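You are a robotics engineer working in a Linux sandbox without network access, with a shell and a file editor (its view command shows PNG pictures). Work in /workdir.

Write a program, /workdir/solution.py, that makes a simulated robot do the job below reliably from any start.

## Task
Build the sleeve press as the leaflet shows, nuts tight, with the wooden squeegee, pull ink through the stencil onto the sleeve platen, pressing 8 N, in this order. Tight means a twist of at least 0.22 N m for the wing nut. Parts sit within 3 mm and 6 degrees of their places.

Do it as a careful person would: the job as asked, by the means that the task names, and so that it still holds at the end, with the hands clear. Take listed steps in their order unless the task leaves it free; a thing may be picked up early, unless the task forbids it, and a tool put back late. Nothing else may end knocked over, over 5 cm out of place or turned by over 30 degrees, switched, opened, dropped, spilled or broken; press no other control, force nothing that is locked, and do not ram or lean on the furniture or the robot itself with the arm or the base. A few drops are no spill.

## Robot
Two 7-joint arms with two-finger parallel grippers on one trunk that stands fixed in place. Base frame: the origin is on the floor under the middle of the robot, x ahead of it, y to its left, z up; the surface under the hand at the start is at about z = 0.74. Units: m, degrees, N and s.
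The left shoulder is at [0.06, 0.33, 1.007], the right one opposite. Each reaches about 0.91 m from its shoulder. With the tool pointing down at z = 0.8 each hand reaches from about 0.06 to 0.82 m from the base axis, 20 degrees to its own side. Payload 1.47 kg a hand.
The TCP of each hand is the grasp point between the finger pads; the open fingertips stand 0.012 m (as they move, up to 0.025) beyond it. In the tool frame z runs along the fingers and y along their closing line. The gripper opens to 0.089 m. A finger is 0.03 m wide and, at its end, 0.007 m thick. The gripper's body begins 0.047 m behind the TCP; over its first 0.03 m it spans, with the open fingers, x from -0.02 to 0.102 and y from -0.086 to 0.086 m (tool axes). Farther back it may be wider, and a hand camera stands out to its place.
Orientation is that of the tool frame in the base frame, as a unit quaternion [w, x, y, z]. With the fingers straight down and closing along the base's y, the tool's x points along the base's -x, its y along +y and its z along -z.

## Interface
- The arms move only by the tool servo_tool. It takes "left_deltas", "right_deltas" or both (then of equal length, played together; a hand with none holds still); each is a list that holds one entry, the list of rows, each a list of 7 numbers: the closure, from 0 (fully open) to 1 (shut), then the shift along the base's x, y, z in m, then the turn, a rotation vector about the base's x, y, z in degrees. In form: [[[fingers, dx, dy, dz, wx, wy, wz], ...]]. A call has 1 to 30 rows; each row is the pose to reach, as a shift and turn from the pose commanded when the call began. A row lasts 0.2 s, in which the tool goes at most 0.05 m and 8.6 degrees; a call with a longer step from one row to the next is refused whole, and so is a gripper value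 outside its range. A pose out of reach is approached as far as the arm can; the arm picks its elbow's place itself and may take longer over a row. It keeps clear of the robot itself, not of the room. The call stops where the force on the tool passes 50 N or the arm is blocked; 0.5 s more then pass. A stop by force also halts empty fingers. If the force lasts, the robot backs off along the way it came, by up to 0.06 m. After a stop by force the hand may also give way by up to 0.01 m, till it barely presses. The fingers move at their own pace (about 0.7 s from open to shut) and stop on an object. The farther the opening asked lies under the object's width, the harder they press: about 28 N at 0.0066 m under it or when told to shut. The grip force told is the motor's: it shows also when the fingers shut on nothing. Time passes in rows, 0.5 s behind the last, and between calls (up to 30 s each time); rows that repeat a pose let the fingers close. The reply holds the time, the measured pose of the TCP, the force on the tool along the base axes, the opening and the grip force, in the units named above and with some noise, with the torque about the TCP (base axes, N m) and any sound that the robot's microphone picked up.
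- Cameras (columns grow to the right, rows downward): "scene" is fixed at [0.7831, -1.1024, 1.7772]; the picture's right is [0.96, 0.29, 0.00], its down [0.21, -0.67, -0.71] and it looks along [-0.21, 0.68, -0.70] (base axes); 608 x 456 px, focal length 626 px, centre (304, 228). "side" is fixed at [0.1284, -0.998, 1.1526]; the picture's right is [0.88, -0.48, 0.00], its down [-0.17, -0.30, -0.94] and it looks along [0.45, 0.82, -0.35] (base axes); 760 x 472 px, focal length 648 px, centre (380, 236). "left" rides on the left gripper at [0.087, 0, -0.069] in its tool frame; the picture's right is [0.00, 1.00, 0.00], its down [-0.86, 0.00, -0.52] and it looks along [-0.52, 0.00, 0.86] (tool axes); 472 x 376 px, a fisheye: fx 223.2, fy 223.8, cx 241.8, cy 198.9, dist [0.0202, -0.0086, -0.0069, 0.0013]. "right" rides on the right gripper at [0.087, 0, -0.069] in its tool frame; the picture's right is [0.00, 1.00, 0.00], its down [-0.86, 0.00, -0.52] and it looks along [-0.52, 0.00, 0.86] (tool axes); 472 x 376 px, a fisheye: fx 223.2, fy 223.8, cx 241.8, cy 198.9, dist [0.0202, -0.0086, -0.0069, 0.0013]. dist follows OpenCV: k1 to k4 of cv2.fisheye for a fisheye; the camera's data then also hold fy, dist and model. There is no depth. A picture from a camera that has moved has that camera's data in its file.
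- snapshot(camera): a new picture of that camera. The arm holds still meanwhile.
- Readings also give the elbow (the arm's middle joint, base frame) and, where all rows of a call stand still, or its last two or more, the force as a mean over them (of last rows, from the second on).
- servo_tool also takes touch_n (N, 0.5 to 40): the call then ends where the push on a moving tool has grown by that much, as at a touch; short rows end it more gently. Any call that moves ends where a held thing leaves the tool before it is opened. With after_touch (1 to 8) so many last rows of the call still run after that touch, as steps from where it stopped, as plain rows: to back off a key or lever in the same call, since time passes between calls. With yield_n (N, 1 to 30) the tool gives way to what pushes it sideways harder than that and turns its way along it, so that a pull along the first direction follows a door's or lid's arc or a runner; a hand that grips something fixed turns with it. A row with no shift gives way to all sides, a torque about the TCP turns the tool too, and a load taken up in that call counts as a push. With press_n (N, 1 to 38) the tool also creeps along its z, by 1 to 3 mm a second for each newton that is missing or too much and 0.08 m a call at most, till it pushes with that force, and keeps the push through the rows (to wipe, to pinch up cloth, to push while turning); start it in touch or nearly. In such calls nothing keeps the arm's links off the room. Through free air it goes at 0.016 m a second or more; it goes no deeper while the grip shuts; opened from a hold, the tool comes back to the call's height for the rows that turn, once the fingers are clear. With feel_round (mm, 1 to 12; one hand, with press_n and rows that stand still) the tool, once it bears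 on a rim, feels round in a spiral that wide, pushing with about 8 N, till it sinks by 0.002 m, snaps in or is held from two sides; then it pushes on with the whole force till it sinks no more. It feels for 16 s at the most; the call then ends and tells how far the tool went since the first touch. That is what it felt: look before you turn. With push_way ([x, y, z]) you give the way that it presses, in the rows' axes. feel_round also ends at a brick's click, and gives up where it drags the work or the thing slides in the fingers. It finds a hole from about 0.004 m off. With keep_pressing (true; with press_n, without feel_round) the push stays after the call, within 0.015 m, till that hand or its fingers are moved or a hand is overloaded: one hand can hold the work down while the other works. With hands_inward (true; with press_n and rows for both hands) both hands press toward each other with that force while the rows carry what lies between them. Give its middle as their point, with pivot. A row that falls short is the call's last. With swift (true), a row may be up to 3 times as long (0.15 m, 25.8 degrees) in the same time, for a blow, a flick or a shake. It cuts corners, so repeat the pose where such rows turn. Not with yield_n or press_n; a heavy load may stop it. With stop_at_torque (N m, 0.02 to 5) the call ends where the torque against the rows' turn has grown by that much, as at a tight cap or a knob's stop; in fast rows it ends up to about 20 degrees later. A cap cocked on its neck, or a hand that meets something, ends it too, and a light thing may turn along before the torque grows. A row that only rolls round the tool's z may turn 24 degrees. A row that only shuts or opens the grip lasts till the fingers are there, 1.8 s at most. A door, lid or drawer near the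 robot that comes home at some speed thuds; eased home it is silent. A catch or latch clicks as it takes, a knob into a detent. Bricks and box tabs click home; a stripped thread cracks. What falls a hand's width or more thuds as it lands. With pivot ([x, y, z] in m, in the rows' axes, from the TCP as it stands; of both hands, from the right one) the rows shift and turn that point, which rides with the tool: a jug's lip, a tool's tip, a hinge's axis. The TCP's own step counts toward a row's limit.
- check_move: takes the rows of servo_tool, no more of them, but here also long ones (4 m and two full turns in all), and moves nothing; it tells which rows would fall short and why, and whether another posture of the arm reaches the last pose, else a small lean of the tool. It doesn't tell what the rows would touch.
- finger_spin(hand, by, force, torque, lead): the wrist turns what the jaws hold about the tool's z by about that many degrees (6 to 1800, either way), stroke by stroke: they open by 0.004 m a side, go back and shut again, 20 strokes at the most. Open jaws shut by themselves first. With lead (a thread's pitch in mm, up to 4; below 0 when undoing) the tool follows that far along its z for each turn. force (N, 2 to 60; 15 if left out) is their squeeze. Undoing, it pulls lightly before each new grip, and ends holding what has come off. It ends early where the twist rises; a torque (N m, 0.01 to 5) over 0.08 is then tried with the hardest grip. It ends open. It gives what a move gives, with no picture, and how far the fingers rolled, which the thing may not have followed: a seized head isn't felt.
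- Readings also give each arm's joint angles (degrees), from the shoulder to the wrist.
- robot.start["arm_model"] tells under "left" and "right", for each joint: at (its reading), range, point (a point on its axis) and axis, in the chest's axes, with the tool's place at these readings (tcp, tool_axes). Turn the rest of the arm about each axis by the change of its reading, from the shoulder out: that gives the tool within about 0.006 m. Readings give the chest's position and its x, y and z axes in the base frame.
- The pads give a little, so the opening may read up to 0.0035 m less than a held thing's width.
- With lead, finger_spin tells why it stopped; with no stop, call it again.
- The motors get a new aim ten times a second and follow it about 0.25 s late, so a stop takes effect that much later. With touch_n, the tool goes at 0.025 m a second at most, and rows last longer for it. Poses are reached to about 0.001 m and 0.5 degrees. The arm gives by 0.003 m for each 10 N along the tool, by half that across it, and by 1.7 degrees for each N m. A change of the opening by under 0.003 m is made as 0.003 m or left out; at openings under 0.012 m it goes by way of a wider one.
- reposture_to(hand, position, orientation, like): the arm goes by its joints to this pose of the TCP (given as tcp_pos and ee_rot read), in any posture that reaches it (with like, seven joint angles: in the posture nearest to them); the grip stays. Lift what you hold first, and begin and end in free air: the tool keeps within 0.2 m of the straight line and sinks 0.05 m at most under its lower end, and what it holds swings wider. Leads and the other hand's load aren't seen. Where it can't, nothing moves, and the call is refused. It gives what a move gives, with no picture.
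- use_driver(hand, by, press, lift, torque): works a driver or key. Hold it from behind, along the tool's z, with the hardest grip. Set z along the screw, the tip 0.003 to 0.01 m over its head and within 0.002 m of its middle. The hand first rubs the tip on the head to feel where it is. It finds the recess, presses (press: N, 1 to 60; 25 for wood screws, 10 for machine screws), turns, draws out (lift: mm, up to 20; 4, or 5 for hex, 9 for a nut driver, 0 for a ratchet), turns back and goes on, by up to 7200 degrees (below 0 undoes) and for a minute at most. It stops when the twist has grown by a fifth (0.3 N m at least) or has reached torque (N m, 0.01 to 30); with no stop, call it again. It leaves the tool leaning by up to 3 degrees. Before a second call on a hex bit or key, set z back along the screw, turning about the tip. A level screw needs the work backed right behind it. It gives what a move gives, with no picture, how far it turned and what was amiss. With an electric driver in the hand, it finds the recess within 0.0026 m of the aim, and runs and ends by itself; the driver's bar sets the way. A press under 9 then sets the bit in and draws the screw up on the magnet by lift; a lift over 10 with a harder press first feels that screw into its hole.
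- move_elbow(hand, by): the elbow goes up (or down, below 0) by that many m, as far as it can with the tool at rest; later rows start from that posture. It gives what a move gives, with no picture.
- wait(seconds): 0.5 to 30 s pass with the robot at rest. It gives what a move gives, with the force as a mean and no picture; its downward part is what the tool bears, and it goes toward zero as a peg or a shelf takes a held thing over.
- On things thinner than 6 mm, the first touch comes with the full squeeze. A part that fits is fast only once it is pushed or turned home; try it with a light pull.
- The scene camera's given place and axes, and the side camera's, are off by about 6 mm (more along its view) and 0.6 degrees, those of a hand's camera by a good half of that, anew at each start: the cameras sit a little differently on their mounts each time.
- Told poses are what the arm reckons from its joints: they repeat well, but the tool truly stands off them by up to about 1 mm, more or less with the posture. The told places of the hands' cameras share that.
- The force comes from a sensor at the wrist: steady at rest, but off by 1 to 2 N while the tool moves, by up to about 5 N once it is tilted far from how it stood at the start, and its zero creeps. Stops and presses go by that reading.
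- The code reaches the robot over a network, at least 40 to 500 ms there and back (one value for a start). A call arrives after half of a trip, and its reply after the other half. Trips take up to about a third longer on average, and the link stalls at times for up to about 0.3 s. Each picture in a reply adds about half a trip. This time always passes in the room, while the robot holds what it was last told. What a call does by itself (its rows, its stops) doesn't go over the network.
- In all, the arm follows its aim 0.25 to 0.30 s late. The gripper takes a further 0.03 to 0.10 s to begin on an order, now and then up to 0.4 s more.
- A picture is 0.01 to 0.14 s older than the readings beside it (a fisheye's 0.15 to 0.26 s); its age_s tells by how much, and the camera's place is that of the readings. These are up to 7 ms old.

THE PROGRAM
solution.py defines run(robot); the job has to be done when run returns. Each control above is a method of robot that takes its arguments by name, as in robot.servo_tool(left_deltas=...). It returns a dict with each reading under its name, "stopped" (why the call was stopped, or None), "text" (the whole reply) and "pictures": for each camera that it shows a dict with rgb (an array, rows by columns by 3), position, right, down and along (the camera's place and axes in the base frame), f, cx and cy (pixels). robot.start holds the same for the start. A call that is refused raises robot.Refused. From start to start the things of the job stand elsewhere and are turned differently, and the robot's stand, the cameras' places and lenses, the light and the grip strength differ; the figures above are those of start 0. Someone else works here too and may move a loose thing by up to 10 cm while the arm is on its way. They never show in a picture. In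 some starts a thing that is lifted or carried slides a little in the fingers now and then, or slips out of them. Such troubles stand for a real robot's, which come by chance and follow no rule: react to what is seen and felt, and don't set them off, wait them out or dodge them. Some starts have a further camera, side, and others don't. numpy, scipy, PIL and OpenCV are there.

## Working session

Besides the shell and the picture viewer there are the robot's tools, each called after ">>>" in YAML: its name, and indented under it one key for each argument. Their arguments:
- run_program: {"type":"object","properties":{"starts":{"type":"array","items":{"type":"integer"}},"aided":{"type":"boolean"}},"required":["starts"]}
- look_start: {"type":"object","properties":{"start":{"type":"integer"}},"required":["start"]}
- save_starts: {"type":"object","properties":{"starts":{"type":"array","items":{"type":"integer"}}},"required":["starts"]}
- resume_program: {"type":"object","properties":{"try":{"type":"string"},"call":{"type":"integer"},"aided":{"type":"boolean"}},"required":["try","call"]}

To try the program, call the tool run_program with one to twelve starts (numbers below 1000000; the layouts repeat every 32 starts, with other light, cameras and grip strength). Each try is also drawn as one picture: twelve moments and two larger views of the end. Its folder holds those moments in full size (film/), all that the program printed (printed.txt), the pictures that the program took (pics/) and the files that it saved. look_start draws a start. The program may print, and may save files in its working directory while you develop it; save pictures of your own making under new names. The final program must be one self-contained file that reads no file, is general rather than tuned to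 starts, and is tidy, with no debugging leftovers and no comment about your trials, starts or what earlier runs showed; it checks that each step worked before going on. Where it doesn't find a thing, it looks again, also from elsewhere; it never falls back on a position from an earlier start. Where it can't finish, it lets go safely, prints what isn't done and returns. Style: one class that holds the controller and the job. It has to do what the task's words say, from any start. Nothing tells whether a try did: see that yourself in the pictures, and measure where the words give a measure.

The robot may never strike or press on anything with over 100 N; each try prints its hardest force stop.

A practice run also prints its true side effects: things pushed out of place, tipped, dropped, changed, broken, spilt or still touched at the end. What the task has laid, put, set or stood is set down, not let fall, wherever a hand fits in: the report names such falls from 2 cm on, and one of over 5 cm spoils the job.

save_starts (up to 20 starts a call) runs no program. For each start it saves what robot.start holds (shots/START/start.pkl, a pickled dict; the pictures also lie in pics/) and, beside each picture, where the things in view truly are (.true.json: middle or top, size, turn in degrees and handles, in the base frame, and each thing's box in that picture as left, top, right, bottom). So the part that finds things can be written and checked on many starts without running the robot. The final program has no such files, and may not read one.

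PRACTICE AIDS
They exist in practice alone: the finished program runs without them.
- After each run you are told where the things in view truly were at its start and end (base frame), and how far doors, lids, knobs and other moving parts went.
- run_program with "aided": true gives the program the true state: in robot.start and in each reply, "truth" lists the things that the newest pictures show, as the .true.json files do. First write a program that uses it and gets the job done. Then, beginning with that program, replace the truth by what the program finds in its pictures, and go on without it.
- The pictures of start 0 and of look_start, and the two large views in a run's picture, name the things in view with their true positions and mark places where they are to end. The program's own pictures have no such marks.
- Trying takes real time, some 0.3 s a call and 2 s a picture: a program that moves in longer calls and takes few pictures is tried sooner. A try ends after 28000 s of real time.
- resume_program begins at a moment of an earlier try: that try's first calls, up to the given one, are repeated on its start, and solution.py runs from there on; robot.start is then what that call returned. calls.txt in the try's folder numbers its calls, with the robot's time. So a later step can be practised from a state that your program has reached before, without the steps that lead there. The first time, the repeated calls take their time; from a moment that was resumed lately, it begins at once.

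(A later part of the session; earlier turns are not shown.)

```bash
cd /workdir/dev && cat p3_vis.py
```

```text
# ---------------------------------------------------------------- pictures

def make_view(picture, mount=np.eye(4)):
    """One picture of a hand camera. `told` is the camera's pose as the robot tells it, `pose` the corrected one."""
    axes = Rotation.from_matrix(np.transpose([picture['right'], picture['down'], picture['along']]))
    told = frame(np.array(picture['position']) * 1000, axes.as_matrix())
    view = SimpleNamespace(told=told, pose=told @ mount, image=np.asarray(picture['rgb'], np.float32),
                           focal=np.array([picture['f'], picture['fy']]), lens=[*picture['dist'][::-1], 1],
                           middle=np.array([picture['cx'], picture['cy']]) - 0.5, chances=None, creases=True)
    view.usable = np.zeros(view.image.shape[:2], np.uint8)
    view.usable[3:-3, 3:-3] = pixel_rays(view)[3:-3, 3:-3, 2] > 0.51
    return view


def project(view, points, pose=None):
    pose = view.pose if pose is None else pose
    ray = (points - pose[:3, 3]) @ pose[:3, :3]
    across = np.hypot(ray[..., 0], ray[..., 1]) + 1e-9
    angle = np.arctan2(across, ray[..., 2]).clip(0, 1.5)
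    return ray[..., :2] * (angle * np.polyval(view.lens, angle ** 2) / across)[..., None] * view.focal + view.middle


def pixel_rays(view):
    """Each pixel's direction in the camera's frame."""
    flat = (np.stack(np.indices(view.image.shape[:2])[::-1], axis=-1) - view.middle) / view.focal
    angles = np.linspace(0, 1.5, 200)
    angle = np.interp(norm(flat, axis=-1), angles * np.polyval(view.lens, angles ** 2), angles)
    return np.dstack([unit(flat) * np.sin(angle)[..., None], np.cos(angle)])


def paint(canvas, pixels, value, margin=0):
    """Fills the convex hull of the pixel positions."""
    outline = cv2.convexHull((pixels * 8).round().astype(np.int32))
    cv2.fillConvexPoly(canvas, outline, value, shift=3)
    if margin:
        cv2.polylines(canvas, [outline], True, value, 2 * margin + 1, shift=3)


def sample(image, pixels):
    """The image's values at any array of pixel positions; 0 outside it."""
    shape = pixels.shape[:-1]
    if not pixels.size:
        return np.zeros(shape + image.shape[2:], image.dtype)
    grid = pixels.reshape(shape[0], -1, 2).astype(np.float32)
    return cv2.remap(image, grid, None, cv2.INTER_LINEAR).reshape(shape + image.shape[2:])


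def match_edges(shape, pose, view, reach, others=()):
    """Pairs the shape's visible edge points with the picture's edges within `reach` pixels of them."""
    eye = view.pose[:3, 3]
    index, outline = visible_edges(shape, apply(inv(pose), eye))
    points = apply(pose, shape.edge[index])
    pixels = project(view, points)
    keep = (sample(view.usable, pixels) > 0) & (outline | view.creases)
    for other, other_pose in others:
        back = inv(other_pose)
        keep &= ~hides(other, apply(back, points + 0.5 * unit(eye - points)), apply(back, eye))
    index, points, pixels = index[keep], points[keep], pixels[keep]
    along = unit(project(view, points + 0.1 * shape.tangent[index] @ pose[:3, :3].T) - pixels)
    across = along[:, ::-1] * [1, -1]
    steps = np.arange(-reach - 1, reach + 1.1, 0.5)
    line = pixels[:, None] + across[:, None] * steps[:, None]
    values = sum(sample(view.image, line + k * along[:, None]) for k in (-1, 0, 1)) / 3
    slope = norm(values[:, 3:] + values[:, 2:-1] - values[:, 1:-2] - values[:, :-3], axis=2) / 2
    steps = (steps[3:] + steps[:-3]) / 2
    peak = (slope[:, 1:-1] >= slope[:, 2:]) & (slope[:, 1:-1] > slope[:, :-2])
    merit = peak * np.sqrt(slope[:, 1:-1]) * np.exp(-0.5 * (steps[1:-1] / reach) ** 2)
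    best, rows = merit.argmax(1) + 1, np.arange(len(index))
    before, at, after = (slope[rows, best + k] for k in (-1, 0, 1))
    offset = steps[best] + 0.25 * (before - after) / np.minimum(before - 2 * at + after, -1e-6)
    weight = np.clip(at / 15, 0, 1) * peak[rows, best - 1]
    return SimpleNamespace(view=view, points=shape.edge[index], across=across, offset=offset, weight=weight,
                           found=pixels + across * offset[:, None], outline=outline[keep])


def misfit(match, pose, camera=None):
    return np.sum((project(match.view, apply(pose, match.points), camera) - match.found) * match.across, axis=1)


def robust_step(errors, values, weights, spread, scale):
    """One Gauss-Newton step on `values` that is little swayed by errors over `scale`; `spread` is their prior."""
    start = errors(values)
    slopes = np.stack([(errors(values + 0.01 * e) - start) / 0.01 for e in np.eye(len(values))], axis=1)
    stiffness = 1 / np.square(spread)
    step = np.zeros(len(values))
    for _ in range(4):
        trust = weights / (1 + ((start + slopes @ step) / scale) ** 2)
        step = -np.linalg.solve(slopes.T @ (slopes * trust[:, None]) + np.diag(stiffness),
                                slopes.T @ (trust * start) + stiffness * values)
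    return values + step


def edge_support(matches):
    """The share of the outline that has a clear edge right on it in the pictures."""
    hits = np.concatenate([(m.weight * np.exp(-0.5 * (m.offset / 0.7) ** 2))[m.outline] for m in matches])
    return hits.sum() / max(len(hits), 20)


def refine(shape, pose, views, spread=(5, 5, 2, 10, 10, 10), reaches=(4, 3, 2, 2, 1.5), others=()):
    """Moves a shape until its edges lie on those of the pictures. Returns its pose and its edge support."""
    centre = apply(pose, shape.centre)

    def moved(v):
        return shifted(turned_about(pose, centre, v[3:]), v[:3])

    values = np.zeros(6)
    for reach in reaches:
        matches = [match_edges(shape, moved(values), view, reach, others) for view in views]
        values = robust_step(lambda v: np.concatenate([misfit(m, moved(v)) for m in matches]), values,
                             np.concatenate([m.weight for m in matches]), spread, reach / 4)
    return moved(values), edge_support(matches)


def calibrate(views, base, mount, height_spread, reaches):
    """Finds how a hand camera really sits on its mount, together with the base's pose, from pictures of the base."""
    def unpack(v):
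        return mount @ frame(v[:3], v[3:6]), shifted(turned_about(base, base[:3, 3], v[9] * UP), v[6:9])

    def errors(v):
        new_mount, new_base = unpack(v)
        return np.concatenate([misfit(m, new_base, m.view.told @ new_mount) for m in matches])

    values = np.zeros(10)
    for reach in reaches:
        matches = [match_edges(BASE, unpack(values)[1], view, reach) for view in views]
        values = robust_step(errors, values, np.concatenate([m.weight for m in matches]),
                             [4, 4, 4, 0.5, 0.5, 0.5, 20, 20, height_spread, 5], reach / 4)
        for view in views:
            view.pose = view.told @ unpack(values)[0]
    return (*unpack(values), edge_support(matches))


def plane_grid(centre, half, pitch):
    """A square grid of points on a level plane; rows run along y and columns along x."""
    steps = np.arange(-half, half + 1) * pitch
    return centre + np.stack([*np.meshgrid(steps, steps), np.zeros((len(steps),) * 2)], axis=-1)


def colour_features(view):
    return np.log(cv2.GaussianBlur(view.image, (0, 0), 0.8) + 8) @ TINTS.T


def find_base(views, level):
    """A rough pose of the press: a dark square on a long, light board that is redder than the table."""
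    pitch, centre = 4, np.array([520., 0, level])
    grid = plane_grid(centre, 200, pitch)
    x, y = (plane_grid(np.zeros(3), 130, pitch)[..., k] for k in (0, 1))
    best = -np.inf, None
    layers = []
    for view in views:
        pixels = project(view, grid)
        seen = sample(view.usable, pixels).astype(np.float32)
        features = sample(colour_features(view), pixels)
        for weights in ([1, 0, -4], [0, 0, 4]):
            value = features @ np.float32(weights)
            around = cv2.GaussianBlur(value * seen, (0, 0), 5) / (cv2.GaussianBlur(seen, (0, 0), 5) + 1e-6)
            layers.append(seen * np.clip(value - around, -0.15, 0.15))
    for yaw in range(-30, 31, 3):
        u, v, _ = np.moveaxis(np.stack([x, y, 0 * x], axis=-1) @ rot([0, 0, yaw]), -1, 0)
        out_of_base = np.maximum(abs(u) - 130, abs(v) - 140)
        out_of_board = np.maximum(abs(u) - 165, abs(v) - 450)
        templates = [np.sign(d) * (abs(d) < 16) for d in (out_of_base, -out_of_board)]
        score = sum(cv2.matchTemplate(sum(layers[k::2]), templates[k].astype(np.float32), cv2.TM_CCORR) * weight
                    for k, weight in enumerate((1, 0.4)))
        _, top, _, (column, row) = cv2.minMaxLoc(score)
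        if top > best[0]:
            best = top, frame(grid[row + 130, column + 130], [0, 0, yaw])
    return best[1]


def footing(view, pose, level):
    """The x and y at which each pixel's ray meets a level of a frame."""
    camera = inv(pose) @ view.pose
    rays = pixel_rays(view) @ camera[:3, :3].T
    return [camera[k, 3] + rays[..., k] * (level - camera[2, 3]) / np.minimum(rays[..., 2], -1e-3) for k in (0, 1)]


def backdrop(view, base):
    """What lies behind each pixel: 1 the table, 2 the board, 3 the base, 0 anything else."""
    labels = np.zeros(view.usable.shape, np.uint8)
    for label, level, near, far, wide in ((1, TABLE_LEVEL, TABLE_EDGE + 2, 330, 620), (2, BOARD_LEVEL, -165, 165, 450),
                                          (3, 0, -130, 130, 140)):
        x, y = footing(view, base, level)
        labels[(x > near) & (x < far) & (abs(y) < wide)] = label
    return labels


def colour_chances(view, base):
    """For each material, how likely each pixel is to show it. Table, board and base serve as the white balance."""
    if view.chances is None:
        features, view.backdrop = colour_features(view), backdrop(view, base)
        ground = (view.backdrop * view.usable)[::4, ::4]
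        excess = features[::4, ::4] - np.float32([COLOURS[k][0] for k in ('board', 'table', 'board', 'walnut')])[ground]
        worth = np.float32([0, 0.1, 1, 0.5])[ground]
        trials = excess[ground > 0][::max(1, np.count_nonzero(ground) // 60)]

        def trust(light):
            return worth * np.exp(-0.5 * np.square((excess - light) / np.float32([0.3, 0.04, 0.03])).sum(2))

        light = usual = max(trials, key=lambda trial: trust(trial).sum(), default=np.zeros(3, np.float32))
        for _ in range(3):
            weight = trust(light)
            usual = (excess * weight[..., None]).sum((0, 1)) / (weight.sum() + 1e-6)
            light = ((cv2.GaussianBlur(excess * weight[..., None], (0, 0), 8) + 0.01 * usual)
                     / (cv2.GaussianBlur(weight, (0, 0), 8) + 0.01)[..., None])
        features -= cv2.resize(light, features.shape[1::-1])
        odds = {name: (1 + np.square((features - mean) / spread).sum(2) / 6) ** -4.5 / spread.prod()
                for name, (mean, spread) in zip(COLOURS, np.float32(list(COLOURS.values())))}
        total = sum(odds.values()) + 0.1
        view.chances = {name: value / total for name, value in odds.items()}
    return view.chances


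def find_stand(views, base):
    """The pose of the leaflet's stand in the press frame: the wide oblong behind the board where no table shows."""
    pitch = 4
    grid = plane_grid(np.array([310., 0, TABLE_LEVEL]), 100, pitch)
    table = np.zeros(grid.shape[:2], np.float32)
    for view in views:
        pixels = project(view, apply(base, grid))
        table = np.maximum(table, sample(colour_chances(view, base)['table'] * view.usable, pixels))
    table = (2 * table - 1) * (grid[..., 0] > 172)
    best = -np.inf, None
    for yaw in range(-18, 19):
        x, y, _ = np.moveaxis(plane_grid(np.zeros(3), 65, pitch) @ rot([0, 0, yaw]), -1, 0)
        outside = np.maximum(-x - STAND_DEPTH / 2 + 6, abs(y) - STAND_WIDTH / 2)
        template = np.sign(outside) * (abs(outside) < 20) * (x < 0)
        _, top, _, (column, row) = cv2.minMaxLoc(cv2.matchTemplate(table, np.float32(template), cv2.TM_CCORR))
        if top > best[0]:
            best = top, frame(grid[row + 65, column + 65], [0, 0, yaw])
    return best[1]


def evidence(view, ground, colour):
    """Per pixel: from 1 where the colour is seen to -1 where it isn't; nearer 0 where other things may deceive."""
    base, telling, in_sight = ground.base, view.usable.copy(), np.ones_like(view.usable)
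    values = 2 * colour_chances(view, base)[colour] - 1
    alike = {colour}.union(*(group for group in LOOKALIKES if colour in group))
    if colour in ('metal', 'black'):
        telling[(view.backdrop == 0) & (values > -0.5)] = 0
    if colour == 'metal':
        x, y = footing(view, base @ ground.stand, 0)
        telling[(x > -STAND_DEPTH / 2 - 6) & (abs(y) < STAND_WIDTH / 2 + 60) & (values > -0.5)] = 0
    if colour == 'redwood':
        rim = np.zeros_like(telling)
        paint(rim, project(view, apply(base, lattice([(-130, 130), (-140, 140), (BOARD_LEVEL, 0)], 30))), 1, 2)
        telling[rim > cv2.erode(np.uint8(view.backdrop == 3), np.ones((7, 7)))] = 0
    for solid, own in zip(BASE.solids + BOARD.solids, BASE.colours + BOARD.colours):
        if own == colour:
            paint(telling, project(view, apply(base, solid)), 0, 1)
    for shape, pose in ground.things:
        paint(telling if shape.colours[0] in alike else in_sight, project(view, apply(pose, shape.edge)), 0, 1)
        for solid, own in zip(shape.solids, shape.colours):
            if own in alike:
                paint(telling, project(view, apply(pose, solid)), 0, 1)
        if colour == 'metal' and shape is SHAPES['platen']:
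            top = np.zeros_like(telling)
            paint(top, project(view, apply(pose, lattice([(-73, 73), (-26, 26), (12, 12)], 20))), 1)
            if np.any(top := top * view.usable > 0):
                brightness = colour_features(view)[top, 0]
                values[top], telling[top] = np.clip((brightness - np.median(brightness) - 0.3) / 0.1, -1, 1), 1
    return np.where(in_sight | (values > 0), values, 0.2 * values) * telling


def colour_view(view, seen):
    """A stand-in for a view that shows only the outlines of a part's colours."""
    image = np.dstack(list(seen.values())) * 20
    usable = cv2.erode(np.uint8(image[..., 0] != 0), np.ones((5, 5)))
    return SimpleNamespace(**{**vars(view), 'image': image, 'usable': usable, 'creases': False})


def silhouettes(shape, pose, eye, centre, half, pitch):
    """For each of the shape's colours, where it shows when cast from the eye onto a plane_grid."""
    names = list(dict.fromkeys(shape.colours))
    canvas = np.zeros((2 * half + 1,) * 2, np.uint8)
    solids = [apply(pose, solid) - eye for solid in shape.solids]
    for k in np.argsort([-norm(solid.mean(0)) for solid in solids]):
        cast = eye[:2] + solids[k][:, :2] * (centre[2] - eye[2]) / solids[k][:, 2:]
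        paint(canvas, (cast - centre[:2]) / pitch + half, names.index(shape.colours[k]) + 1)
    return {name: np.float32(canvas == k + 1) for k, name in enumerate(names)}


def sharpness(view, point):
    """A weight for what a view tells about a place: little from afar, nothing from low down."""
    ray = view.pose[:3, 3] - point
    return (unit(ray)[..., 2] > 0.45) * unit(ray)[..., 2] * (100 / norm(ray, axis=-1)) ** 2


def overlap(shape, pose, views, maps):
    """How well the shape's silhouettes agree with the colours in the pictures, from 0 to 1."""
    centre, pitch = apply(pose, shape.centre), max(0.7, shape.radius / 60)
    half = int(1.6 * shape.radius / pitch) + 8
    shared = joint = whole = 1e-6
    for view, seen in zip(views, maps):
        pixels, weight = project(view, plane_grid(centre, half, pitch)), sharpness(view, centre)
        masks = silhouettes(shape, pose, view.pose[:3, 3], centre, half, pitch)
        body = sum(masks.values())
        fringe = cv2.dilate(body, np.ones((17, 17))) - body
        for colour, mask in masks.items():
            values = sample(seen[colour], pixels)
            shared += weight * np.sum(mask * values.clip(0))
            joint += weight * np.sum(mask * abs(values) + fringe * values.clip(0) * (colour == shape.colours[0]))
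            whole += weight * mask.sum()
    return shared / max(joint, 0.25 * whole)


def resting(shape, foot, tilt, roll, yaw):
    """The pose in which a shape rests on level ground with its middle over `foot`."""
    turn = rot([0, 0, yaw]) @ rot([tilt, 0, 0]) @ rot([0, 0, roll])
    return frame(foot - [*(turn @ shape.centre)[:2], np.min(shape.points @ turn[2])], turn)


def guesses(name, views, maps, foot, reach):
    """Resting poses of a part within `reach` of a point on the ground that best explain the colours seen there."""
    shape, found = SHAPES[name], []
    pitch = max(1., shape.radius / 35)
    half, slack = int(1.5 * shape.radius / pitch) + 3, int(reach / pitch)
    for tilt, roll, period in RESTS[name]:
        centre = np.append(foot[:2], apply(resting(shape, foot, tilt, roll, 0), shape.solids[0])[:, 2].mean())
        grid = plane_grid(centre, half + slack, pitch)
        patches = [{colour: sample(image, project(view, grid)) for colour, image in seen.items()}
                   for view, seen in zip(views, maps)]
        scored = []
        for yaw in np.arange(0, period or 1, 15 if shape.radius < 40 else 6):
            pose, score = resting(shape, foot, tilt, roll, yaw), 0
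            for view, patch in zip(views, patches):
                for colour, mask in silhouettes(shape, pose, view.pose[:3, 3], centre, half, pitch).items():
                    score = score + sharpness(view, centre) * cv2.matchTemplate(patch[colour], mask, cv2.TM_CCORR)
            _, top, _, place = cv2.minMaxLoc(np.float32(score))
            scored.append((top, shifted(pose, [*(np.array(place) - slack) * pitch, 0])))
        peaks = [entry for k, entry in enumerate(scored)
                 if entry[0] >= max(scored[k - 1][0], scored[(k + 1) % len(scored)][0])]
        found += sorted(peaks, key=lambda entry: -entry[0])[:2]
    return found


def levels_at(place, name, ground):
    """The heights in the press frame of the surfaces that a part at this place may rest on."""
    if name == 'washer' and min(norm(place[:2] - post) for post in POSTS) < 15:
        return [-9]
    levels, counts = np.unique(height_under(ground.tops, plane_grid(place, 3, 5)), return_counts=True)
    return [*{*levels[counts > 5], float(ground_level(place))}] + [-10] * (name == 'screen')


def at_edge(name, pose):
    """Whether a part at a pose in the press frame lies at an edge of the board or the base."""
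    return bool(np.ptp(ground_level(apply(pose, SHAPES[name].points)[:, None] + box((-4, 4), (-4, 4), [0]))))


def freedoms(name, pose, ground):
    """How far a fit may move a resting part, each with a doubt: it can tilt only where something may prop it up."""
    give = {'nut': 2, 'washer': 0.5}.get(name, 0.05)
    uneven = np.ptp(height_under(ground.narrow, apply(ground.back @ pose, SHAPES[name].edge))) > 1
    doubts = [0.05] if at_edge(name, ground.back @ pose) else [0.15] if uneven else []
    return [((5, 5, 0.5, give, give, 10), 0)] + [((5, 5, 4, 10, 10, 10), doubt) for doubt in doubts]


def settled(name, pose, ground):
    """A fitted pose, moved up or down onto what lies under it if that is close."""
    points = apply(ground.back @ pose, SHAPES[name].edge)
    levels = [*levels_at(points.mean(0), name, ground), ground_level(points)]
    gap = min((np.min(points[:, 2] - level) for level in levels), key=abs)
    return shifted(pose, -UP * gap * (abs(gap) < 3.5))


def hot_spots(name, views, maps, ground, near, reach):
    """Places in the press frame where patches of a part's colour and size show, the clearest first."""
    shape, pitch = SHAPES[name], 3
    blur = {'rail': 4, 'riser': 5, 'platen': 7, 'screen': 25}.get(name, 2)
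    grid = plane_grid(UP * shape.centre[2], 190, pitch)[:, 115:-95]
    grid[..., 2] += height_under(cv2.morphologyEx(ground.tops, cv2.MORPH_OPEN, disc(14)), grid)
    x, y, points = grid[..., 0], grid[..., 1], apply(ground.base, grid)
    colours = shape.colours[:2 if name == 'squeegee' else 1]
    values = [np.max([sample(seen[colour], project(view, points)) for colour in colours], axis=0)
              for view, seen in zip(views, maps)]
    weights = [sharpness(view, points) for view in views]
    heat = (sum(w * v.clip(0) for w, v in zip(weights, values))
            / (sum(w * abs(v) for w, v in zip(weights, values)) + 0.02))
    before_stand = apply(inv(ground.stand), grid)[..., 0] < -STAND_DEPTH / 2 - 2
    heat *= (x > TABLE_EDGE - 5) & (before_stand | (abs(y) > 340) | (name == 'rail'))
    heat = cv2.GaussianBlur(np.float32(heat), (0, 0), blur)
    heat -= cv2.GaussianBlur(heat, (0, 0), 3 * blur) * (name != 'screen')
    if near is not None:
        heat *= norm(points[..., :2] - near[:2], axis=-1) < reach
    least = max(0.03, 0.25 * heat.max())
    while heat.max() > least:
        column, row = cv2.minMaxLoc(heat)[3]
        cv2.circle(heat, (column, row), int((5 + 1.4 * shape.radius) / pitch), 0, -1)
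        yield grid[row, column]


def locate(name, views, ground, near=None, reach=0, expected=()):
    """Looks for a part, everywhere or within `reach` of a place, and at poses where it may be expected.

    Returns what might be it, the likeliest first.
    """
    def clearest(point):
        worth = [sharpness(view, point) * sample(view.usable, project(view, point[None]))[0] for view in views]
        rank = [k for k in np.argsort(worth)[::-1][:4] if worth[k] > 0]
        return [views[k] for k in rank], [maps[k] for k in rank]

    def fitted(start, spread, doubt, chosen, seen):
        pose, support = refine(shape, start, chosen, spread, (3, 2, 2, 1.5), [(BASE, base), *ground.things])
        agreement, pose = overlap(shape, pose, chosen, seen), settled(name, pose, ground)
        return SimpleNamespace(pose=pose, centre=apply(pose, shape.centre), agreement=agreement, support=support,
                               merit=agreement + support - doubt)

    shape, base = SHAPES[name], ground.base
    maps = [{colour: evidence(view, ground, colour) for colour in dict.fromkeys(shape.colours)} for view in views]
    found = [fitted(pose, (2, 2, 3, 3, 3, 10), 0, views, maps) for pose in expected]
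    for place in islice(hot_spots(name, views, maps, ground, near, reach), 2 if shape.radius > 35 else 6):
        chosen, seen = clearest(apply(base, place))
        outlines = [colour_view(*pair) for pair in zip(chosen, seen)]
        options = [guess for level in levels_at(place, name, ground) if chosen
                   for guess in guesses(name, chosen, seen, apply(base, [*place[:2], level]), 8 + 0.8 * shape.radius)]
        options.sort(key=lambda guess: -guess[0])
        for guess in [pose for score, pose in options[:9] if score >= options[0][0] - 0.4 * abs(options[0][0])]:
            for spread, doubt in freedoms(name, guess, ground):
                start, _ = refine(shape, guess, outlines, spread, (12, 10, 7, 5) if shape.radius > 35 else (6, 4))
                found.append(fitted(start, spread, doubt, chosen, seen))
    distinct = []
    for fit in sorted(found, key=lambda fit: -fit.merit):
        if all(norm(fit.centre - other.centre) > 0.9 * shape.radius for other in distinct):
            distinct.append(fit)
    return distinct


def stencil_patch(view, screen):
    """The colours in and round the stencil's opening, one row for each square millimetre."""
    grid = plane_grid(np.zeros(3), 23, 1)[7:-7]
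    return cv2.GaussianBlur(sample(view.image, project(view, apply(screen, grid))), (0, 0), 1.5).reshape(-1, 3) + 8


def inked_share(before, after):
    """How much of the opening, through which the black platen showed before, has turned red."""
    opening = before[:, 0] <= np.percentile(before[:, 0], 20)
    return np.mean((after[:, 0] / after[:, 1] > 1.25 * before[:, 0] / before[:, 1])[opening])
```

```bash
cd /workdir/dev && cat p4_plan.py; cat variant_move.txt; cat dbg.py
```

```text
# ---------------------------------------------------------------- planning

SAFE_LEVEL, LOW_LEVEL, FULL_STRETCH, NUDGE = 72, 25, 644, 26
ROUND = range(0, 180, 15)

# How to hold an upright part: (turns of the closing line about the part's z, width, middle of the grip, how far the
# fingertips go below that middle).
UPRIGHT_HOLDS = {
    'spacer': [(ROUND, 20, (0, 0, 9), 6)],
    'rail': [([0], 38, (x, 0, 7), 5) for x in range(-80, 81, 20)],
    'washer': [(ROUND, 24, (0, 0, 2.2), 5.7)],
    'nut': [([0], 3, (0, 0, 16), 4.5), ([90], 38, (0, 0, 15), 6)],
    'fork': [([0], 16, (0, 0, 11), 8), ([90], 58, (0, 0, 11), 8)],
    'riser': [([0], 36, (x, 0, 9), 7) for x in range(-30, 31, 15)],
    'platen': [([0], 56, (x, 0, 7), 5) for x in range(-45, 46, 15)],
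    'pad': [(ROUND, 30, (0, 0, 19), 11)],
    'screen': [([0], 18, (0, y, 10), 7) for y in (-66, 66)],
    'squeegee': [([0], 22, (0, 0, 50), 18)],
}
# How to hold a lying part: (the part's axis along which the fingers close, or None for across a round part, width,
# the middle of the grip on the part's z, how far the fingertips go below that middle, how far above it they may end).
LYING_HOLDS = {
    'spacer': [(None, 20, 9, 8, -1.2), (2, 18, 9, 8, 5)],
    'nut': [(0, 38, 13.5, 14, -0.6), (2, 10, 5, 0, 4.5)],
    'fork': [(0, 58, 11, 6, 3), (1, 16, 11, 8, 0), (2, 23, 11.5, 6, 3)],
    'pad': [(None, 30, 17, 11, -1.2), (2, 43, 21.5, 10, -4)],
    'squeegee': [(0, 60, 55, 9, 3), (1, 22, 50, 15, 0)],
}


def tilt_of(pose):
    return angle_between(pose[:3, 2], UP)


def coincide(shape, pose, other):
    """Whether a part that is seen at one pose may well be at the other."""
    offsets = apply(pose, shape.points) - apply(other, shape.points)
    return norm(offsets.mean(0)[:2]) < 3.5 and abs(offsets[:, 2]).max() < 6


def sunk(heights, pose, points):
    """How far the points, at a pose in the press frame, would have to rise to clear a height map."""
    points = apply(pose, points)
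    return np.max(height_under(heights, points) - points[:, 2])


def hand_sunk(ground, tool, width):
    """How far a hand that grips a width would have to rise: for its fingers, for its body, and to have ample room."""
    fingers, rest = gripper_points(width, opening_for(width))
    tool = ground.back @ tool
    return sunk(ground.narrow, tool, fingers), sunk(ground.wide, tool, rest) + 3, sunk(ground.wide, tool, fingers)


def skyline(ground, least):
    """How high a load is carried over each place: well clear of all that stands near, but no higher."""
    heights = np.clip(cv2.dilate(ground.tops, np.ones((71, 71))) + 20, least, SAFE_LEVEL)
    paint(heights, (BASE.solids[0][:, :2] - MAP_CORNER) / MAP_CELL, SAFE_LEVEL)
    return heights


def opening_for(width):
    return max(width + 9, 14)


def holds(name, pose, base):
    """The ways to hold a part. Each has a frame in the middle of the grip, with y along the closing line."""
    if tilt_of(pose) < 35:
        for turns, width, middle, depth in UPRIGHT_HOLDS[name]:
            for turn in turns:
                by_wing_tips = name == 'nut' and turn > 0
                yield SimpleNamespace(frame=pose @ frame(middle, turn * UP), width=width, depth=depth, slack=-1.2,
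                                      contacts=[apply(pose, middle)], cost=(middle[0] / 27) ** 2 + 12 * by_wing_tips)
        return
    for axis, width, middle, depth, slack in LYING_HOLDS.get(name, []):
        line = unit(np.cross(UP, pose[:3, 2])) if axis is None else pose[:3, axis]
        point = apply(pose, UP * middle)
        by_wing_tips = name == 'nut' and axis == 0
        y = unit(line * [1, 1, not by_wing_tips])
        x = unit(np.cross(y, UP))
        if abs(line[2]) < 0.55:
            yield SimpleNamespace(frame=frame(point, np.transpose([x, y, np.cross(x, y)])), width=width, depth=depth,
                                  slack=slack, contacts=point + np.outer([1, -1], line) * width / 2,
                                  cost=4 * abs(y[2]) + 14 * (by_wing_tips and at_edge(name, inv(base) @ pose)))


def jutting(name, pose, tool, width):
    """How far the fingers would have to rise to clear what juts out of a part beyond the width that they grip."""
    x, y, z = apply(inv(tool) @ pose, SHAPES[name].edge).T
    return np.max(fingertip(width) - z[(abs(x) < 17) & (abs(y) > width / 2 + 2)], initial=-np.inf)


def lead_in(shape, pose, tool):
    """The tool pose just over a part from which the fingers slide down its sides, which may lean."""
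    height = apply(pose, shape.points)[:, 2].max() - tool[2, 3] + fingertip(20) + 3
    return shifted(tool, (UP - tool[:3, 1] * tool[2, 1]) * height)


def grasps(name, pose, ground):
    """Tool poses that hold a part well and touch nothing else."""
    upright = tilt_of(pose) < 35
    leans = (0, 7, 14, 21, 28, -7, -14, -21) if upright else (0, -7, -14, -20, -26, 10, 20)
    shifts = (0, -8, 8) if upright else range(-12, 13, 2)
    for hold, azimuth, lean, shift in product(holds(name, pose, ground.base), (0, 180), leans, shifts):
        turn = tool_turn(azimuth, lean)
        past = (hold.depth - 15.5 * abs(turn[2, 0]) + shift * turn[2, 0]) / -turn[2, 2]
        past = max(past, 4.5 if name == 'washer' else 3)
        tool = hold.frame @ frame(turn @ [shift, 0, past - fingertip(hold.width)], turn)
        fingers, body, ample = hand_sunk(ground, tool, hold.width)
        rise = max(0, fingers + 0.6, body, 0 if upright else jutting(name, pose, tool, hold.width) + 0.8)
        tool = shifted(tool, UP * rise)
        x, _, z = apply(inv(tool), hold.contacts).T
        aside, below = 15.5 - abs(x).max(), fingertip(hold.width) - z.max()
        if aside > 2.5 and below > -hold.slack:
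            cost = hold.cost + 0.8 * max(0, 4 - min(aside, below)) + 1.5 * (ample > max(rise, fingers + 0.5))
            yield SimpleNamespace(tool=tool, width=hold.width, lean=lean, in_part=inv(pose) @ tool,
                                  grounded=fingers - rise > -1.2,
                                  cost=cost + (0.08 * abs(lean) + 0.1 * abs(shift) + 0.3 * rise) * upright)


def pushes(points, way, ground):
    """Tool poses from which the shut fingers push a part along a way, each with a cost."""
    centre, fingers = points.mean(0), gripper_points(0, 0)[0]
    along, across = (points - centre) @ way, (points - centre) @ np.cross(UP, way)
    for turn in (0, 180):
        start = frame(centre + way * (along[abs(across) < 16].min() - 19), tool_turn(bearing(way) + turn))
        rise = max(sunk(ground.narrow, ground.back @ shifted(start, way * k), fingers) for k in (0, NUDGE / 2, NUDGE))
        caught = points[abs(across) < 6, 2].max() - start[2, 3] - rise + fingertip(0)
        if caught > 3.5:
            yield shifted(start, UP * (rise + 1)), 1 / caught


def drags(points, way):
    """Tool poses from which the shut fingers drag a part along a way by its top, each with a cost."""
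    top = points[points[:, 2] > points[:, 2].max() - 1.5].mean(0)
    for (turn, ahead, lean), flip in product(((0, 0, 0), (0, 10, 0), (90, 0, 0), (90, 4, 0), (90, -4, 25)), (0, 180)):
        axes = rot(np.cross(UP, way) * lean) @ tool_turn(bearing(way) + turn + flip)
        tip = top + way * ahead + UP * 7 * np.sin(np.radians(lean))
        yield frame(tip - axes[:, 2] * fingertip(0), axes), 0.3 + ahead / 40 + lean / 100


def nudges(name, pose, ground):
    """Strokes of the shut fingers that get a part out of a tight place, or tip it over if it can't be held."""
    points, to_tip = apply(pose, SHAPES[name].edge), tilt_of(pose) > 35 and name not in LYING_HOLDS
    for azimuth in range(0, 360, 15):
        way = rot(UP * azimuth) @ ground.base[:3, 0]
        after = apply(ground.back, points + (NUDGE - 4) * way)
        if after[:, 0].min() < TABLE_EDGE or sunk(ground.exact, np.eye(4), after) > 1.5:
            continue
        freed = -abs(way @ pose[:3, 0]) if to_tip else any(grasps(name, shifted(pose, (NUDGE - 4) * way), ground))
        crowd = np.mean(height_under(ground.wide, after) > after[:, 2].min() + 3)
        for on_top, starts in ((True, drags(points, way)), (False, [] if to_tip else pushes(points, way, ground))):
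            for start, cost in starts:
                if max(max(hand_sunk(ground, shifted(start, way * k), 0)[:2]) for k in (0, NUDGE / 2, NUDGE)) < -0.9:
                    yield SimpleNamespace(start=start, way=way * NUDGE, on_top=on_top, cost=cost + crowd - freed)


def sweeps(shoulder, platen, ground):
    """Strokes of the shut fingers that cover the platen's face, toward the end with more room beyond it."""
    def crowd(pose):
        beyond = apply(ground.back @ pose, box((85, 100, 115), (-25, 0, 25), [0]))
        return np.maximum(height_under(ground.wide, beyond), BOARD_LEVEL).mean() + 50 * (beyond[:, 0].min() < -165)

    pose = min((platen, platen @ frame(turn=180 * UP)), key=crowd)
    for y in (-13, 13):
        starts = [pose @ frame((-75, y, 14.5 + fingertip(0)), tool_turn(turn)) for turn in (90, 270)]
        start, way = min(starts, key=lambda tool: strain(shoulder, tool, ground.base)), 145 * pose[:3, 0]
        if max(hand_sunk(ground, shifted(start, way * k / 5), 0)[1] for k in range(6)) < 0:
            yield start, way


def wrist_distance(shoulder, tool):
    x, y, z = (shoulder - tool[:3, 3]) @ tool[:3, :3]
    return np.hypot(np.hypot(x, y) - WRIST_OFFSET, z + WRIST_HEIGHT)


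def unstretched(shoulder, tool):
    """The tool pose, drawn in if it would stretch the arm so far that the elbow may lock."""
    excess = max(0, wrist_distance(shoulder, tool) - FULL_STRETCH)
    return shifted(tool, unit((shoulder - tool[:3, 3]) * [1, 1, 0]) * excess)


def winding(shoulder, tool):
    """Roughly how far the wrist is rolled from the middle of its range."""
    return wrap(twist_of(tool[:3, :3]) - bearing(tool[:3, 3] - shoulder))


def parked(shoulder):
    """The tool pose at which an arm keeps out of the other's way."""
    side = np.sign(shoulder[1])
    return frame(shoulder + [270, side * 140, 75], tool_turn(side * 45))


def strain(shoulder, tool, base):
    """A cost for how near a tool pose, and the way down to it, come to the arm's limits and to the other arm."""
    above = shifted(tool, UP * max(0, base[2, 3] + SAFE_LEVEL + 28 - tool[2, 3]))
    low, high = wrist_distance(shoulder, tool), wrist_distance(shoulder, above)
    other_arm = np.linspace(shoulder, parked(shoulder)[:3, 3], 4) * [1, -1, 1]
    room = norm((other_arm[:, None] - apply(tool, [0 * UP, -WRIST_HEIGHT * UP]))[..., :2], axis=2).min()
    if max(low, high) > FULL_STRETCH - 2 or low < 95 or room < 270:
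        return np.inf
    return (max(0, high - 620) / 8 + max(0, 160 - low) / 15 + max(0, abs(winding(shoulder, tool)) - 100) / 30
            + max(0, 340 - room) / 35)


def within_reach(shoulder, place, farthest=680):
    """The nearest place at the same height that the hand reaches pointing straight down."""
    out = (place - shoulder) * [1, 1, 0]
    return place + unit(out) * (np.clip(norm(out), 235, farthest) - norm(out))


def route(shoulder, start, roll, end):
    """Poses from start to end that keep away from the shoulder and turn the way that the wrist's range allows."""
    places = start[:3, 3], end[:3, 3]
    first = roll + wrap(winding(shoulder, start) - roll)
    turn = winding(shoulder, end) - first
    whole = abs(turn + wrap(bearing(places[1] - shoulder) - bearing(places[0] - shoulder)))
    count = int(max(norm(places[1] - places[0]) / 42, (whole + angle_between(start[:3, 2], end[:3, 2])) / 7.8)) + 1
    nearest = min(260, *(norm((place - shoulder)[:2]) for place in places))
    poses = []
    for share in np.arange(1, count + 1) / count:
        place = places[0] + share * (places[1] - places[0])
        out = (place - shoulder) * [1, 1, 0]
        axis = start[:3, 2] + share * (end[:3, 2] - start[:3, 2])
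        poses.append(frame(place + unit(out) * max(0, nearest - norm(out)),
                           swing(-UP, axis) @ tool_turn(bearing(out) + first + share * turn)))
    return poses


def spaced(poses, shift, turn):
    """The poses after the first, with more filled in so that no step is longer than the given shift and turn."""
    filled = []
    for a, b in zip(poses, poses[1:]):
        move, spin = b[:3, 3] - a[:3, 3], rotvec(b[:3, :3] @ a[:3, :3].T)
        count = int(max(norm(move) / shift, norm(spin) / turn)) + 1
        filled += [frame(a[:3, 3] + move * k / count, rot(spin * k / count) @ a[:3, :3]) for k in range(1, count + 1)]
    return filled


def fittings(shoulder, name, options, goals, ground):
    """Plans that take a part straight to one of the goal poses."""
    for grasp in options:
        places = [(strain(shoulder, goal @ grasp.in_part, ground.base), k) for k, goal in enumerate(goals)]
        for cost, k in sorted(places)[:2]:
            place = goals[k] @ grasp.in_part
            if cost < np.inf and max(hand_sunk(ground, place, grasp.width)[:2]) < (6.5 if name == 'washer' else 0):
                yield SimpleNamespace(grasp=grasp, goal=goals[k], place=place, cost=grasp.cost + cost)


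def free_spots(name, ground):
    """Places on the base or the board with level, free ground round them."""
    radius = SHAPES[name].radius
    around = disc(radius + 17 if radius < 50 else 22)
    level = cv2.dilate(ground.exact, around) - cv2.erode(ground.exact, around) < 0.5
    spots = box(range(-140, 141, 20), range(-420, 421, 20), [0])
    spots[:, 2] = ground_level(spots)
    return apply(ground.base, spots[height_under(level, spots)
                                    & (abs(height_under(ground.exact, spots) - spots[:, 2]) < 0.5)])


def inland(base, place):
    """Whether a part that topples at a place stays on the table."""
    return apply(inv(base), place)[0] > TABLE_EDGE + 135


def off_edge(name, pose, ground):
    """A small shift that takes a part in from the board's edge, if there is room for it."""
    place = (ground.back @ pose)[:3, 3]
    shift = ground.base[:3, :2] @ (np.clip(place[:2], (-130, -420), (130, 420)) - place[:2])
    shift = unit(shift) * min(norm(shift), 25)
    return shift * (sunk(ground.wide, ground.back @ shifted(pose, shift), SHAPES[name].edge) < 4)


def set_down_turns(name, grasp):
    """The leans with which a held part can be set down, each with a cost that favours leaving it upright."""
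    for lean in (grasp.lean, 46, 52, 58, 64, 69):
        turn = tool_turn(0, lean)
        pose = frame(turn=turn) @ inv(grasp.in_part)
        tilt = min(tilt_of(pose), 180 - tilt_of(pose)) if name == 'spacer' else tilt_of(pose)
        lowest_finger = turn[2, 2] * fingertip(grasp.width) - 15.5 * abs(turn[2, 0])
        drop = np.min(apply(pose, SHAPES[name].points)[:, 2]) - lowest_finger
        if tilt < (3 if name == 'squeegee' else 27):
            cost = 0.002 * tilt ** 2
        else:
            cost = 9 + 0.03 * tilt + 6 * (tilt > 145) + min(2, *(0.01 * (tilt - rest[0]) ** 2 for rest in RESTS[name]))
        if drop < 14 or lean == grasp.lean:
            yield lean, cost + 0.03 * abs(lean) + 0.15 * max(0, drop)


def set_downs(shoulder, name, grasp, lean, spots, ground):
    """Tool poses that put a held part down on one of the spots."""
    shape = SHAPES[name]
    held = apply(inv(grasp.in_part), shape.edge)
    middle = apply(inv(grasp.in_part), shape.centre)
    for spot in spots:
        inward = np.array([90, 65, 115, -90, -65, -115] if lean > 40 else [0, 45, -45, 90, -90])
        azimuths = bearing(spot - shoulder) - np.sign(shoulder[1]) * inward
        if shape.radius > 50:
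            azimuths = bearing(ground.base[:3, 0]) + np.array([90, -90, 0])
        for azimuth in azimuths:
            turn = tool_turn(azimuth, lean)
            lowest = min(np.min(held @ turn[2]), np.min(gripper_points(grasp.width, grasp.width)[0] @ turn[2]))
            tool = frame(spot - [*(turn @ middle)[:2], lowest], turn)
            if strain(shoulder, tool, ground.base) < 2.5:
                _, body, ample = hand_sunk(ground, tool, grasp.width)
                if max(body, ample, sunk(ground.wide, ground.back @ tool, held)) < 1.5:
                    yield tool
                    break


def stagings(shoulder, name, options, spots, ground):
    """Plans that set a part down on one of the spots, upright if they can; the best first."""
    ways = sorted(((grasp.cost + cost, k, lean) for k, grasp in enumerate(options)
                   for lean, cost in set_down_turns(name, grasp)))
    tried = {}
    for cost, k, lean in ways:
        kind = lean, options[k].lean, options[k].width
        tried[kind] = tried.get(kind, 0) + 1
        if tried[kind] <= 2:
            for place in islice(set_downs(shoulder, name, options[k], lean, spots, ground), 0, 7, 6):
                yield SimpleNamespace(grasp=options[k], goal=None, place=place, cost=cost)
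ATTEMPTS = 9; _CAP = 3600
_attempt0 = PressBuilder.attempt
_out = []
def _attempt(self, name, action, *a):
    try: action(*a); return True
    except (RuntimeError, self.robot.Refused) as e:
        s = str(e); _note('SETBACK', name, s[:150]); _out.append(s if s == 'DROP' else '.'); return False
PressBuilder.attempt = _attempt
def _work(self):
    steps = [('b', self.get_bearings)] + [(n, self.fit, n) for n in LEAFLET for _ in range(STOCK[n])] + [('pull', self.pull), ('away', self.put_away), ('over', self.look_over)]
    line = []
    for s in steps:
        _out.clear(); ok = self.persist(*s)
        if _out or not ok: line.append(s[0] + ':' + ''.join(_out).replace('DROP', 'D') + ('' if ok else ' FAILED'))
        if not ok and s[0] in ('b', 'spacer', 'rail'): break
    self.attempt('park', self.park); print(' '.join(line))
PressBuilder.work = _work

_rng = np.random.default_rng(_START); _K = _START // 32 - 20
_MOVE = {642: ['platen', 'spacer'], 645: ['rail', 'screen'], 647: ['washer', 'riser'], 651: ['platen', 'rail'], 654: ['spacer', 'screen'], 659: ['riser', 'washer'], 660: ['platen'], 664: ['screen']}.get(_START, [])
_todo = {660: {'spacer', 'washer'}, 664: {'nut', 'pad'}, 669: {'spacer', 'nut'}, 667: {'washer', 'fork'}}.get(_START, set())
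_fit0 = PressBuilder.fit; _S.staging = False
def _fit(self, name):
    before = [p for p in self.parts if p.stage == FITTED]
    _fit0(self, name)
    if name in _MOVE:
        part = [p for p in self.parts if p.stage == FITTED and p.name == name and not any(p is q for q in before)][0]
        seat = part.pose; part.stage = LOOSE; _S.staging = True
        try:
            plan = self.plan(part, [inv(self.base) @ seat]); self.pick(part, plan.grasp); _MOVE.remove(name)
            way = self.base[:3, :3] @ rot(UP * (_rng.uniform(130, 230) if name in ('rail', 'spacer', 'washer') else _rng.choice([90, -90]) + _rng.uniform(-30, 30))) @ [_rng.uniform(40, 85), 0, 0]
            T = turned_about(shifted(plan.grasp.tool, way), plan.grasp.tool[:3, 3] + way, UP * _rng.uniform(-25, 25))
            self.go_over(T); self.descend(shifted(T, UP * -35), 60); _note('MOVED', name, _fmt(self.tool())); self.release(); self.rise()
        except RuntimeError as e:
            _note('STAGING FAILED', e); self.let_go(); self.rise()
        part.pose, part.stage, part.sure = seat, FITTED, False; _S.staging = False
PressBuilder.fit = _fit
_pick0 = PressBuilder.pick
def _pick(self, part, grasp):
    _pick0(self, part, grasp)
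    if part.name not in _todo or _S.staging: return
    sh = self.shoulder[self.hand]; held = apply(inv(grasp.in_part), SHAPES[part.name].edge); g = self.ground(part)
    for _ in range(200):
        spot = apply(self.stand, [-STAND_DEPTH / 2 - _rng.uniform(14, 30), SIDE[self.hand] * _rng.uniform(-60, 200), 0])
        if spot[0] < 180: continue
        turn = rot(self.base[:3, 1] * -_rng.choice([0, 10, 20])) @ tool_turn(bearing(self.base[:3, 0]) + _rng.choice([90, -90, 60, -60]), 0)
        low = min(np.min(held @ turn[2]), np.min(gripper_points(grasp.width, grasp.width + 9)[0] @ turn[2]))
        T = frame(apply(self.base, spot) - [*(turn @ held.mean(0))[:2], low - _rng.uniform(3, 18)], turn)
        if strain(sh, T, self.base) < 5 and max(hand_sunk(g, T, grasp.width)[:2]) < 0: break
    else: _note('NO STRIP SPOT'); return
    _todo.discard(part.name)
    self.go_over(T); self.descend(T, 8); _note('DROP', part.name, _fmt(self.tool()))
    self.release(); self.rise(); part.pose = shifted(part.pose, self.base[:3, 0] * -70); part.sure = False
    raise RuntimeError('DROP')
PressBuilder.pick = _pick


# ---- development wrapper (not part of the final program)
import pickle as _pickle, time as _time, traceback as _tb, resource as _res
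_LOG = open('log.pkl', 'wb'); _TR = open('trace.txt', 'w'); _S = SimpleNamespace(n=0, pics=0, depth=0, job=None, truth=[], capped=False)
def _note(*a):
    print('%6.1f #%d %s' % (_S.job.state['time'] if _S.job else 0, _S.n, ' ' * _S.depth), *a, file=_TR, flush=True)
class _Robot:
    def __init__(s, r): s._r = r; s.start = r.start; s.Refused = r.Refused
    def __getattr__(s, m):
        def call(**k):
            _S.n += 1
            if _S.job and _S.job.state['time'] > _CAP and not _S.capped: _S.capped = True; raise KeyError('cap')
            try: r = getattr(s._r, m)(**k)
            except s._r.Refused as e: _note('REFUSED', m, str(e)[:200]); raise
            if m == 'snapshot': _S.pics += 1; _S.truth = r.get('truth') or []
            if m == 'check_move' and 'short' in r['text']: _note('check', r['text'][:150])
            _pickle.dump(dict(n=_S.n, m=m, k=k, pic=_S.pics, r={a: b for a, b in r.items() if a != 'pictures'}), _LOG); _LOG.flush()
            return r
        return call
def _fmt(x):
    j = _S.job
    if isinstance(x, np.ndarray) and x.shape == (4, 4):
        p = x if j.base is None else inv(j.base) @ x
        return '<%.1f %.1f %.1f|%.0f>' % (*p[:3, 3], min(tilt_of(p), 180 - tilt_of(p)))
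    if isinstance(x, SimpleNamespace):
        if hasattr(x, 'name'): return x.name + (_fmt(x.pose) + ' t%.0f' % tilt_of(x.pose) if x.pose is not None else '?')
        if hasattr(x, 'place'): return 'plan(%s %s>%s c%.1f)' % (_fmt(x.grasp), 'fit' if x.goal is not None else 'stage', _fmt(x.place), x.cost)
        if hasattr(x, 'in_part'): return 'grasp(%s w%d l%d g%d)' % (x.hand, x.width, x.lean, x.grounded)
        return 'ns'
    if isinstance(x, (float, np.floating)): return '%.1f' % x
    if isinstance(x, (list, tuple, range)): return '[%d]' % len(x)
    return '' if callable(x) else str(x)
def _trace(name, quiet=False):
    f = getattr(PressBuilder, name)
    def g(self, *a, **k):
        if not quiet: _note(name, *map(_fmt, a))
        _S.depth += 1; t = _time.process_time()
        try: r = f(self, *a, **k)
        except Exception as e:
            _S.depth -= 1; _note('!!', name, str(e)[:120]); raise
        _S.depth -= 1
        if quiet or name in ('plan', 'find', 'inspect', 'click', 'come_over', 'tighten'):
            _note('=', name, *(map(_fmt, a) if quiet or name == 'inspect' else ()), '->', _fmt(r), 'F', self.reading('contact_force'), 'M%.2f' % self.reading('moment')[2], 'w%.1f' % (self.reading('width') * 1e3), _fmt(self.tool()) if quiet else 'cpu%.1f' % (_time.process_time() - t))
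        _pickle.dump(dict(n=_S.n, m='after', k=name, pic=_S.pics, base=self.base, mount=dict(self.mount), hand=self.hand, parts=[dict(vars(p)) for p in self.parts], load=self.load and (self.load.part.name, self.load.grasp.in_part)), _LOG)
        return r
    setattr(PressBuilder, name, g)
for _n in 'get_bearings survey inspect find plan nudge pick set_down untangle insert click come_over screw_down tighten pull put_away take_stock confirm sweep_platen comb park'.split():
    if hasattr(PressBuilder, _n): _trace(_n)
for _n in 'descend grip spin touch_base sight_base sink feel_round'.split(): _trace(_n, True)
_refine = refine
def refine(shape, pose, views, *a, **k):
    import sys
    r = _refine(shape, pose, views, *a, **k); who = sys._getframe(1).f_code.co_name
    if who != 'locate':
        c = apply(r[0], shape.centre); t = min(_S.truth, key=lambda t: norm(np.array(t['centre']) * 1e3 - c), default=None)
        _note('refine', who, 'moved', (c - apply(pose, shape.centre)).round(1), 'turn', rotvec(r[0][:3, :3] @ pose[:3, :3].T).round(1), 'sup %.2f' % r[1], t and ('vs %s %s t%s' % (t['name'], (c - np.array(t['centre']) * 1e3).round(1), t.get('tilt'))))
    return r
_locate = locate
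def locate(name, *a, **k):
    r = _locate(name, *a, **k)
    _note('locate', name, ['%s %.2f+%.2f' % (_fmt(f.pose), f.agreement, f.support) for f in r[:3]])
    return r
import os as _os
_START = int(_os.getcwd().rsplit('start', 1)[1]); _CAP = 1e9
exec(open('/workdir/dev/variant.py').read())
def run(robot):
    _S.job = PressBuilder(_Robot(robot))
    try: _S.job.work()
    except KeyError as e: _note(_tb.format_exc()); print('stopped', e)
    except Exception: _note(_tb.format_exc()); print(_tb.format_exc()[-600:])
    print('t=%.0f calls=%d pics=%d cpu=%.0f mem=%d' % (_S.job.state['time'], _S.n, _S.pics, _time.process_time(), _res.getrusage(0).ru_maxrss / 1e3))
```

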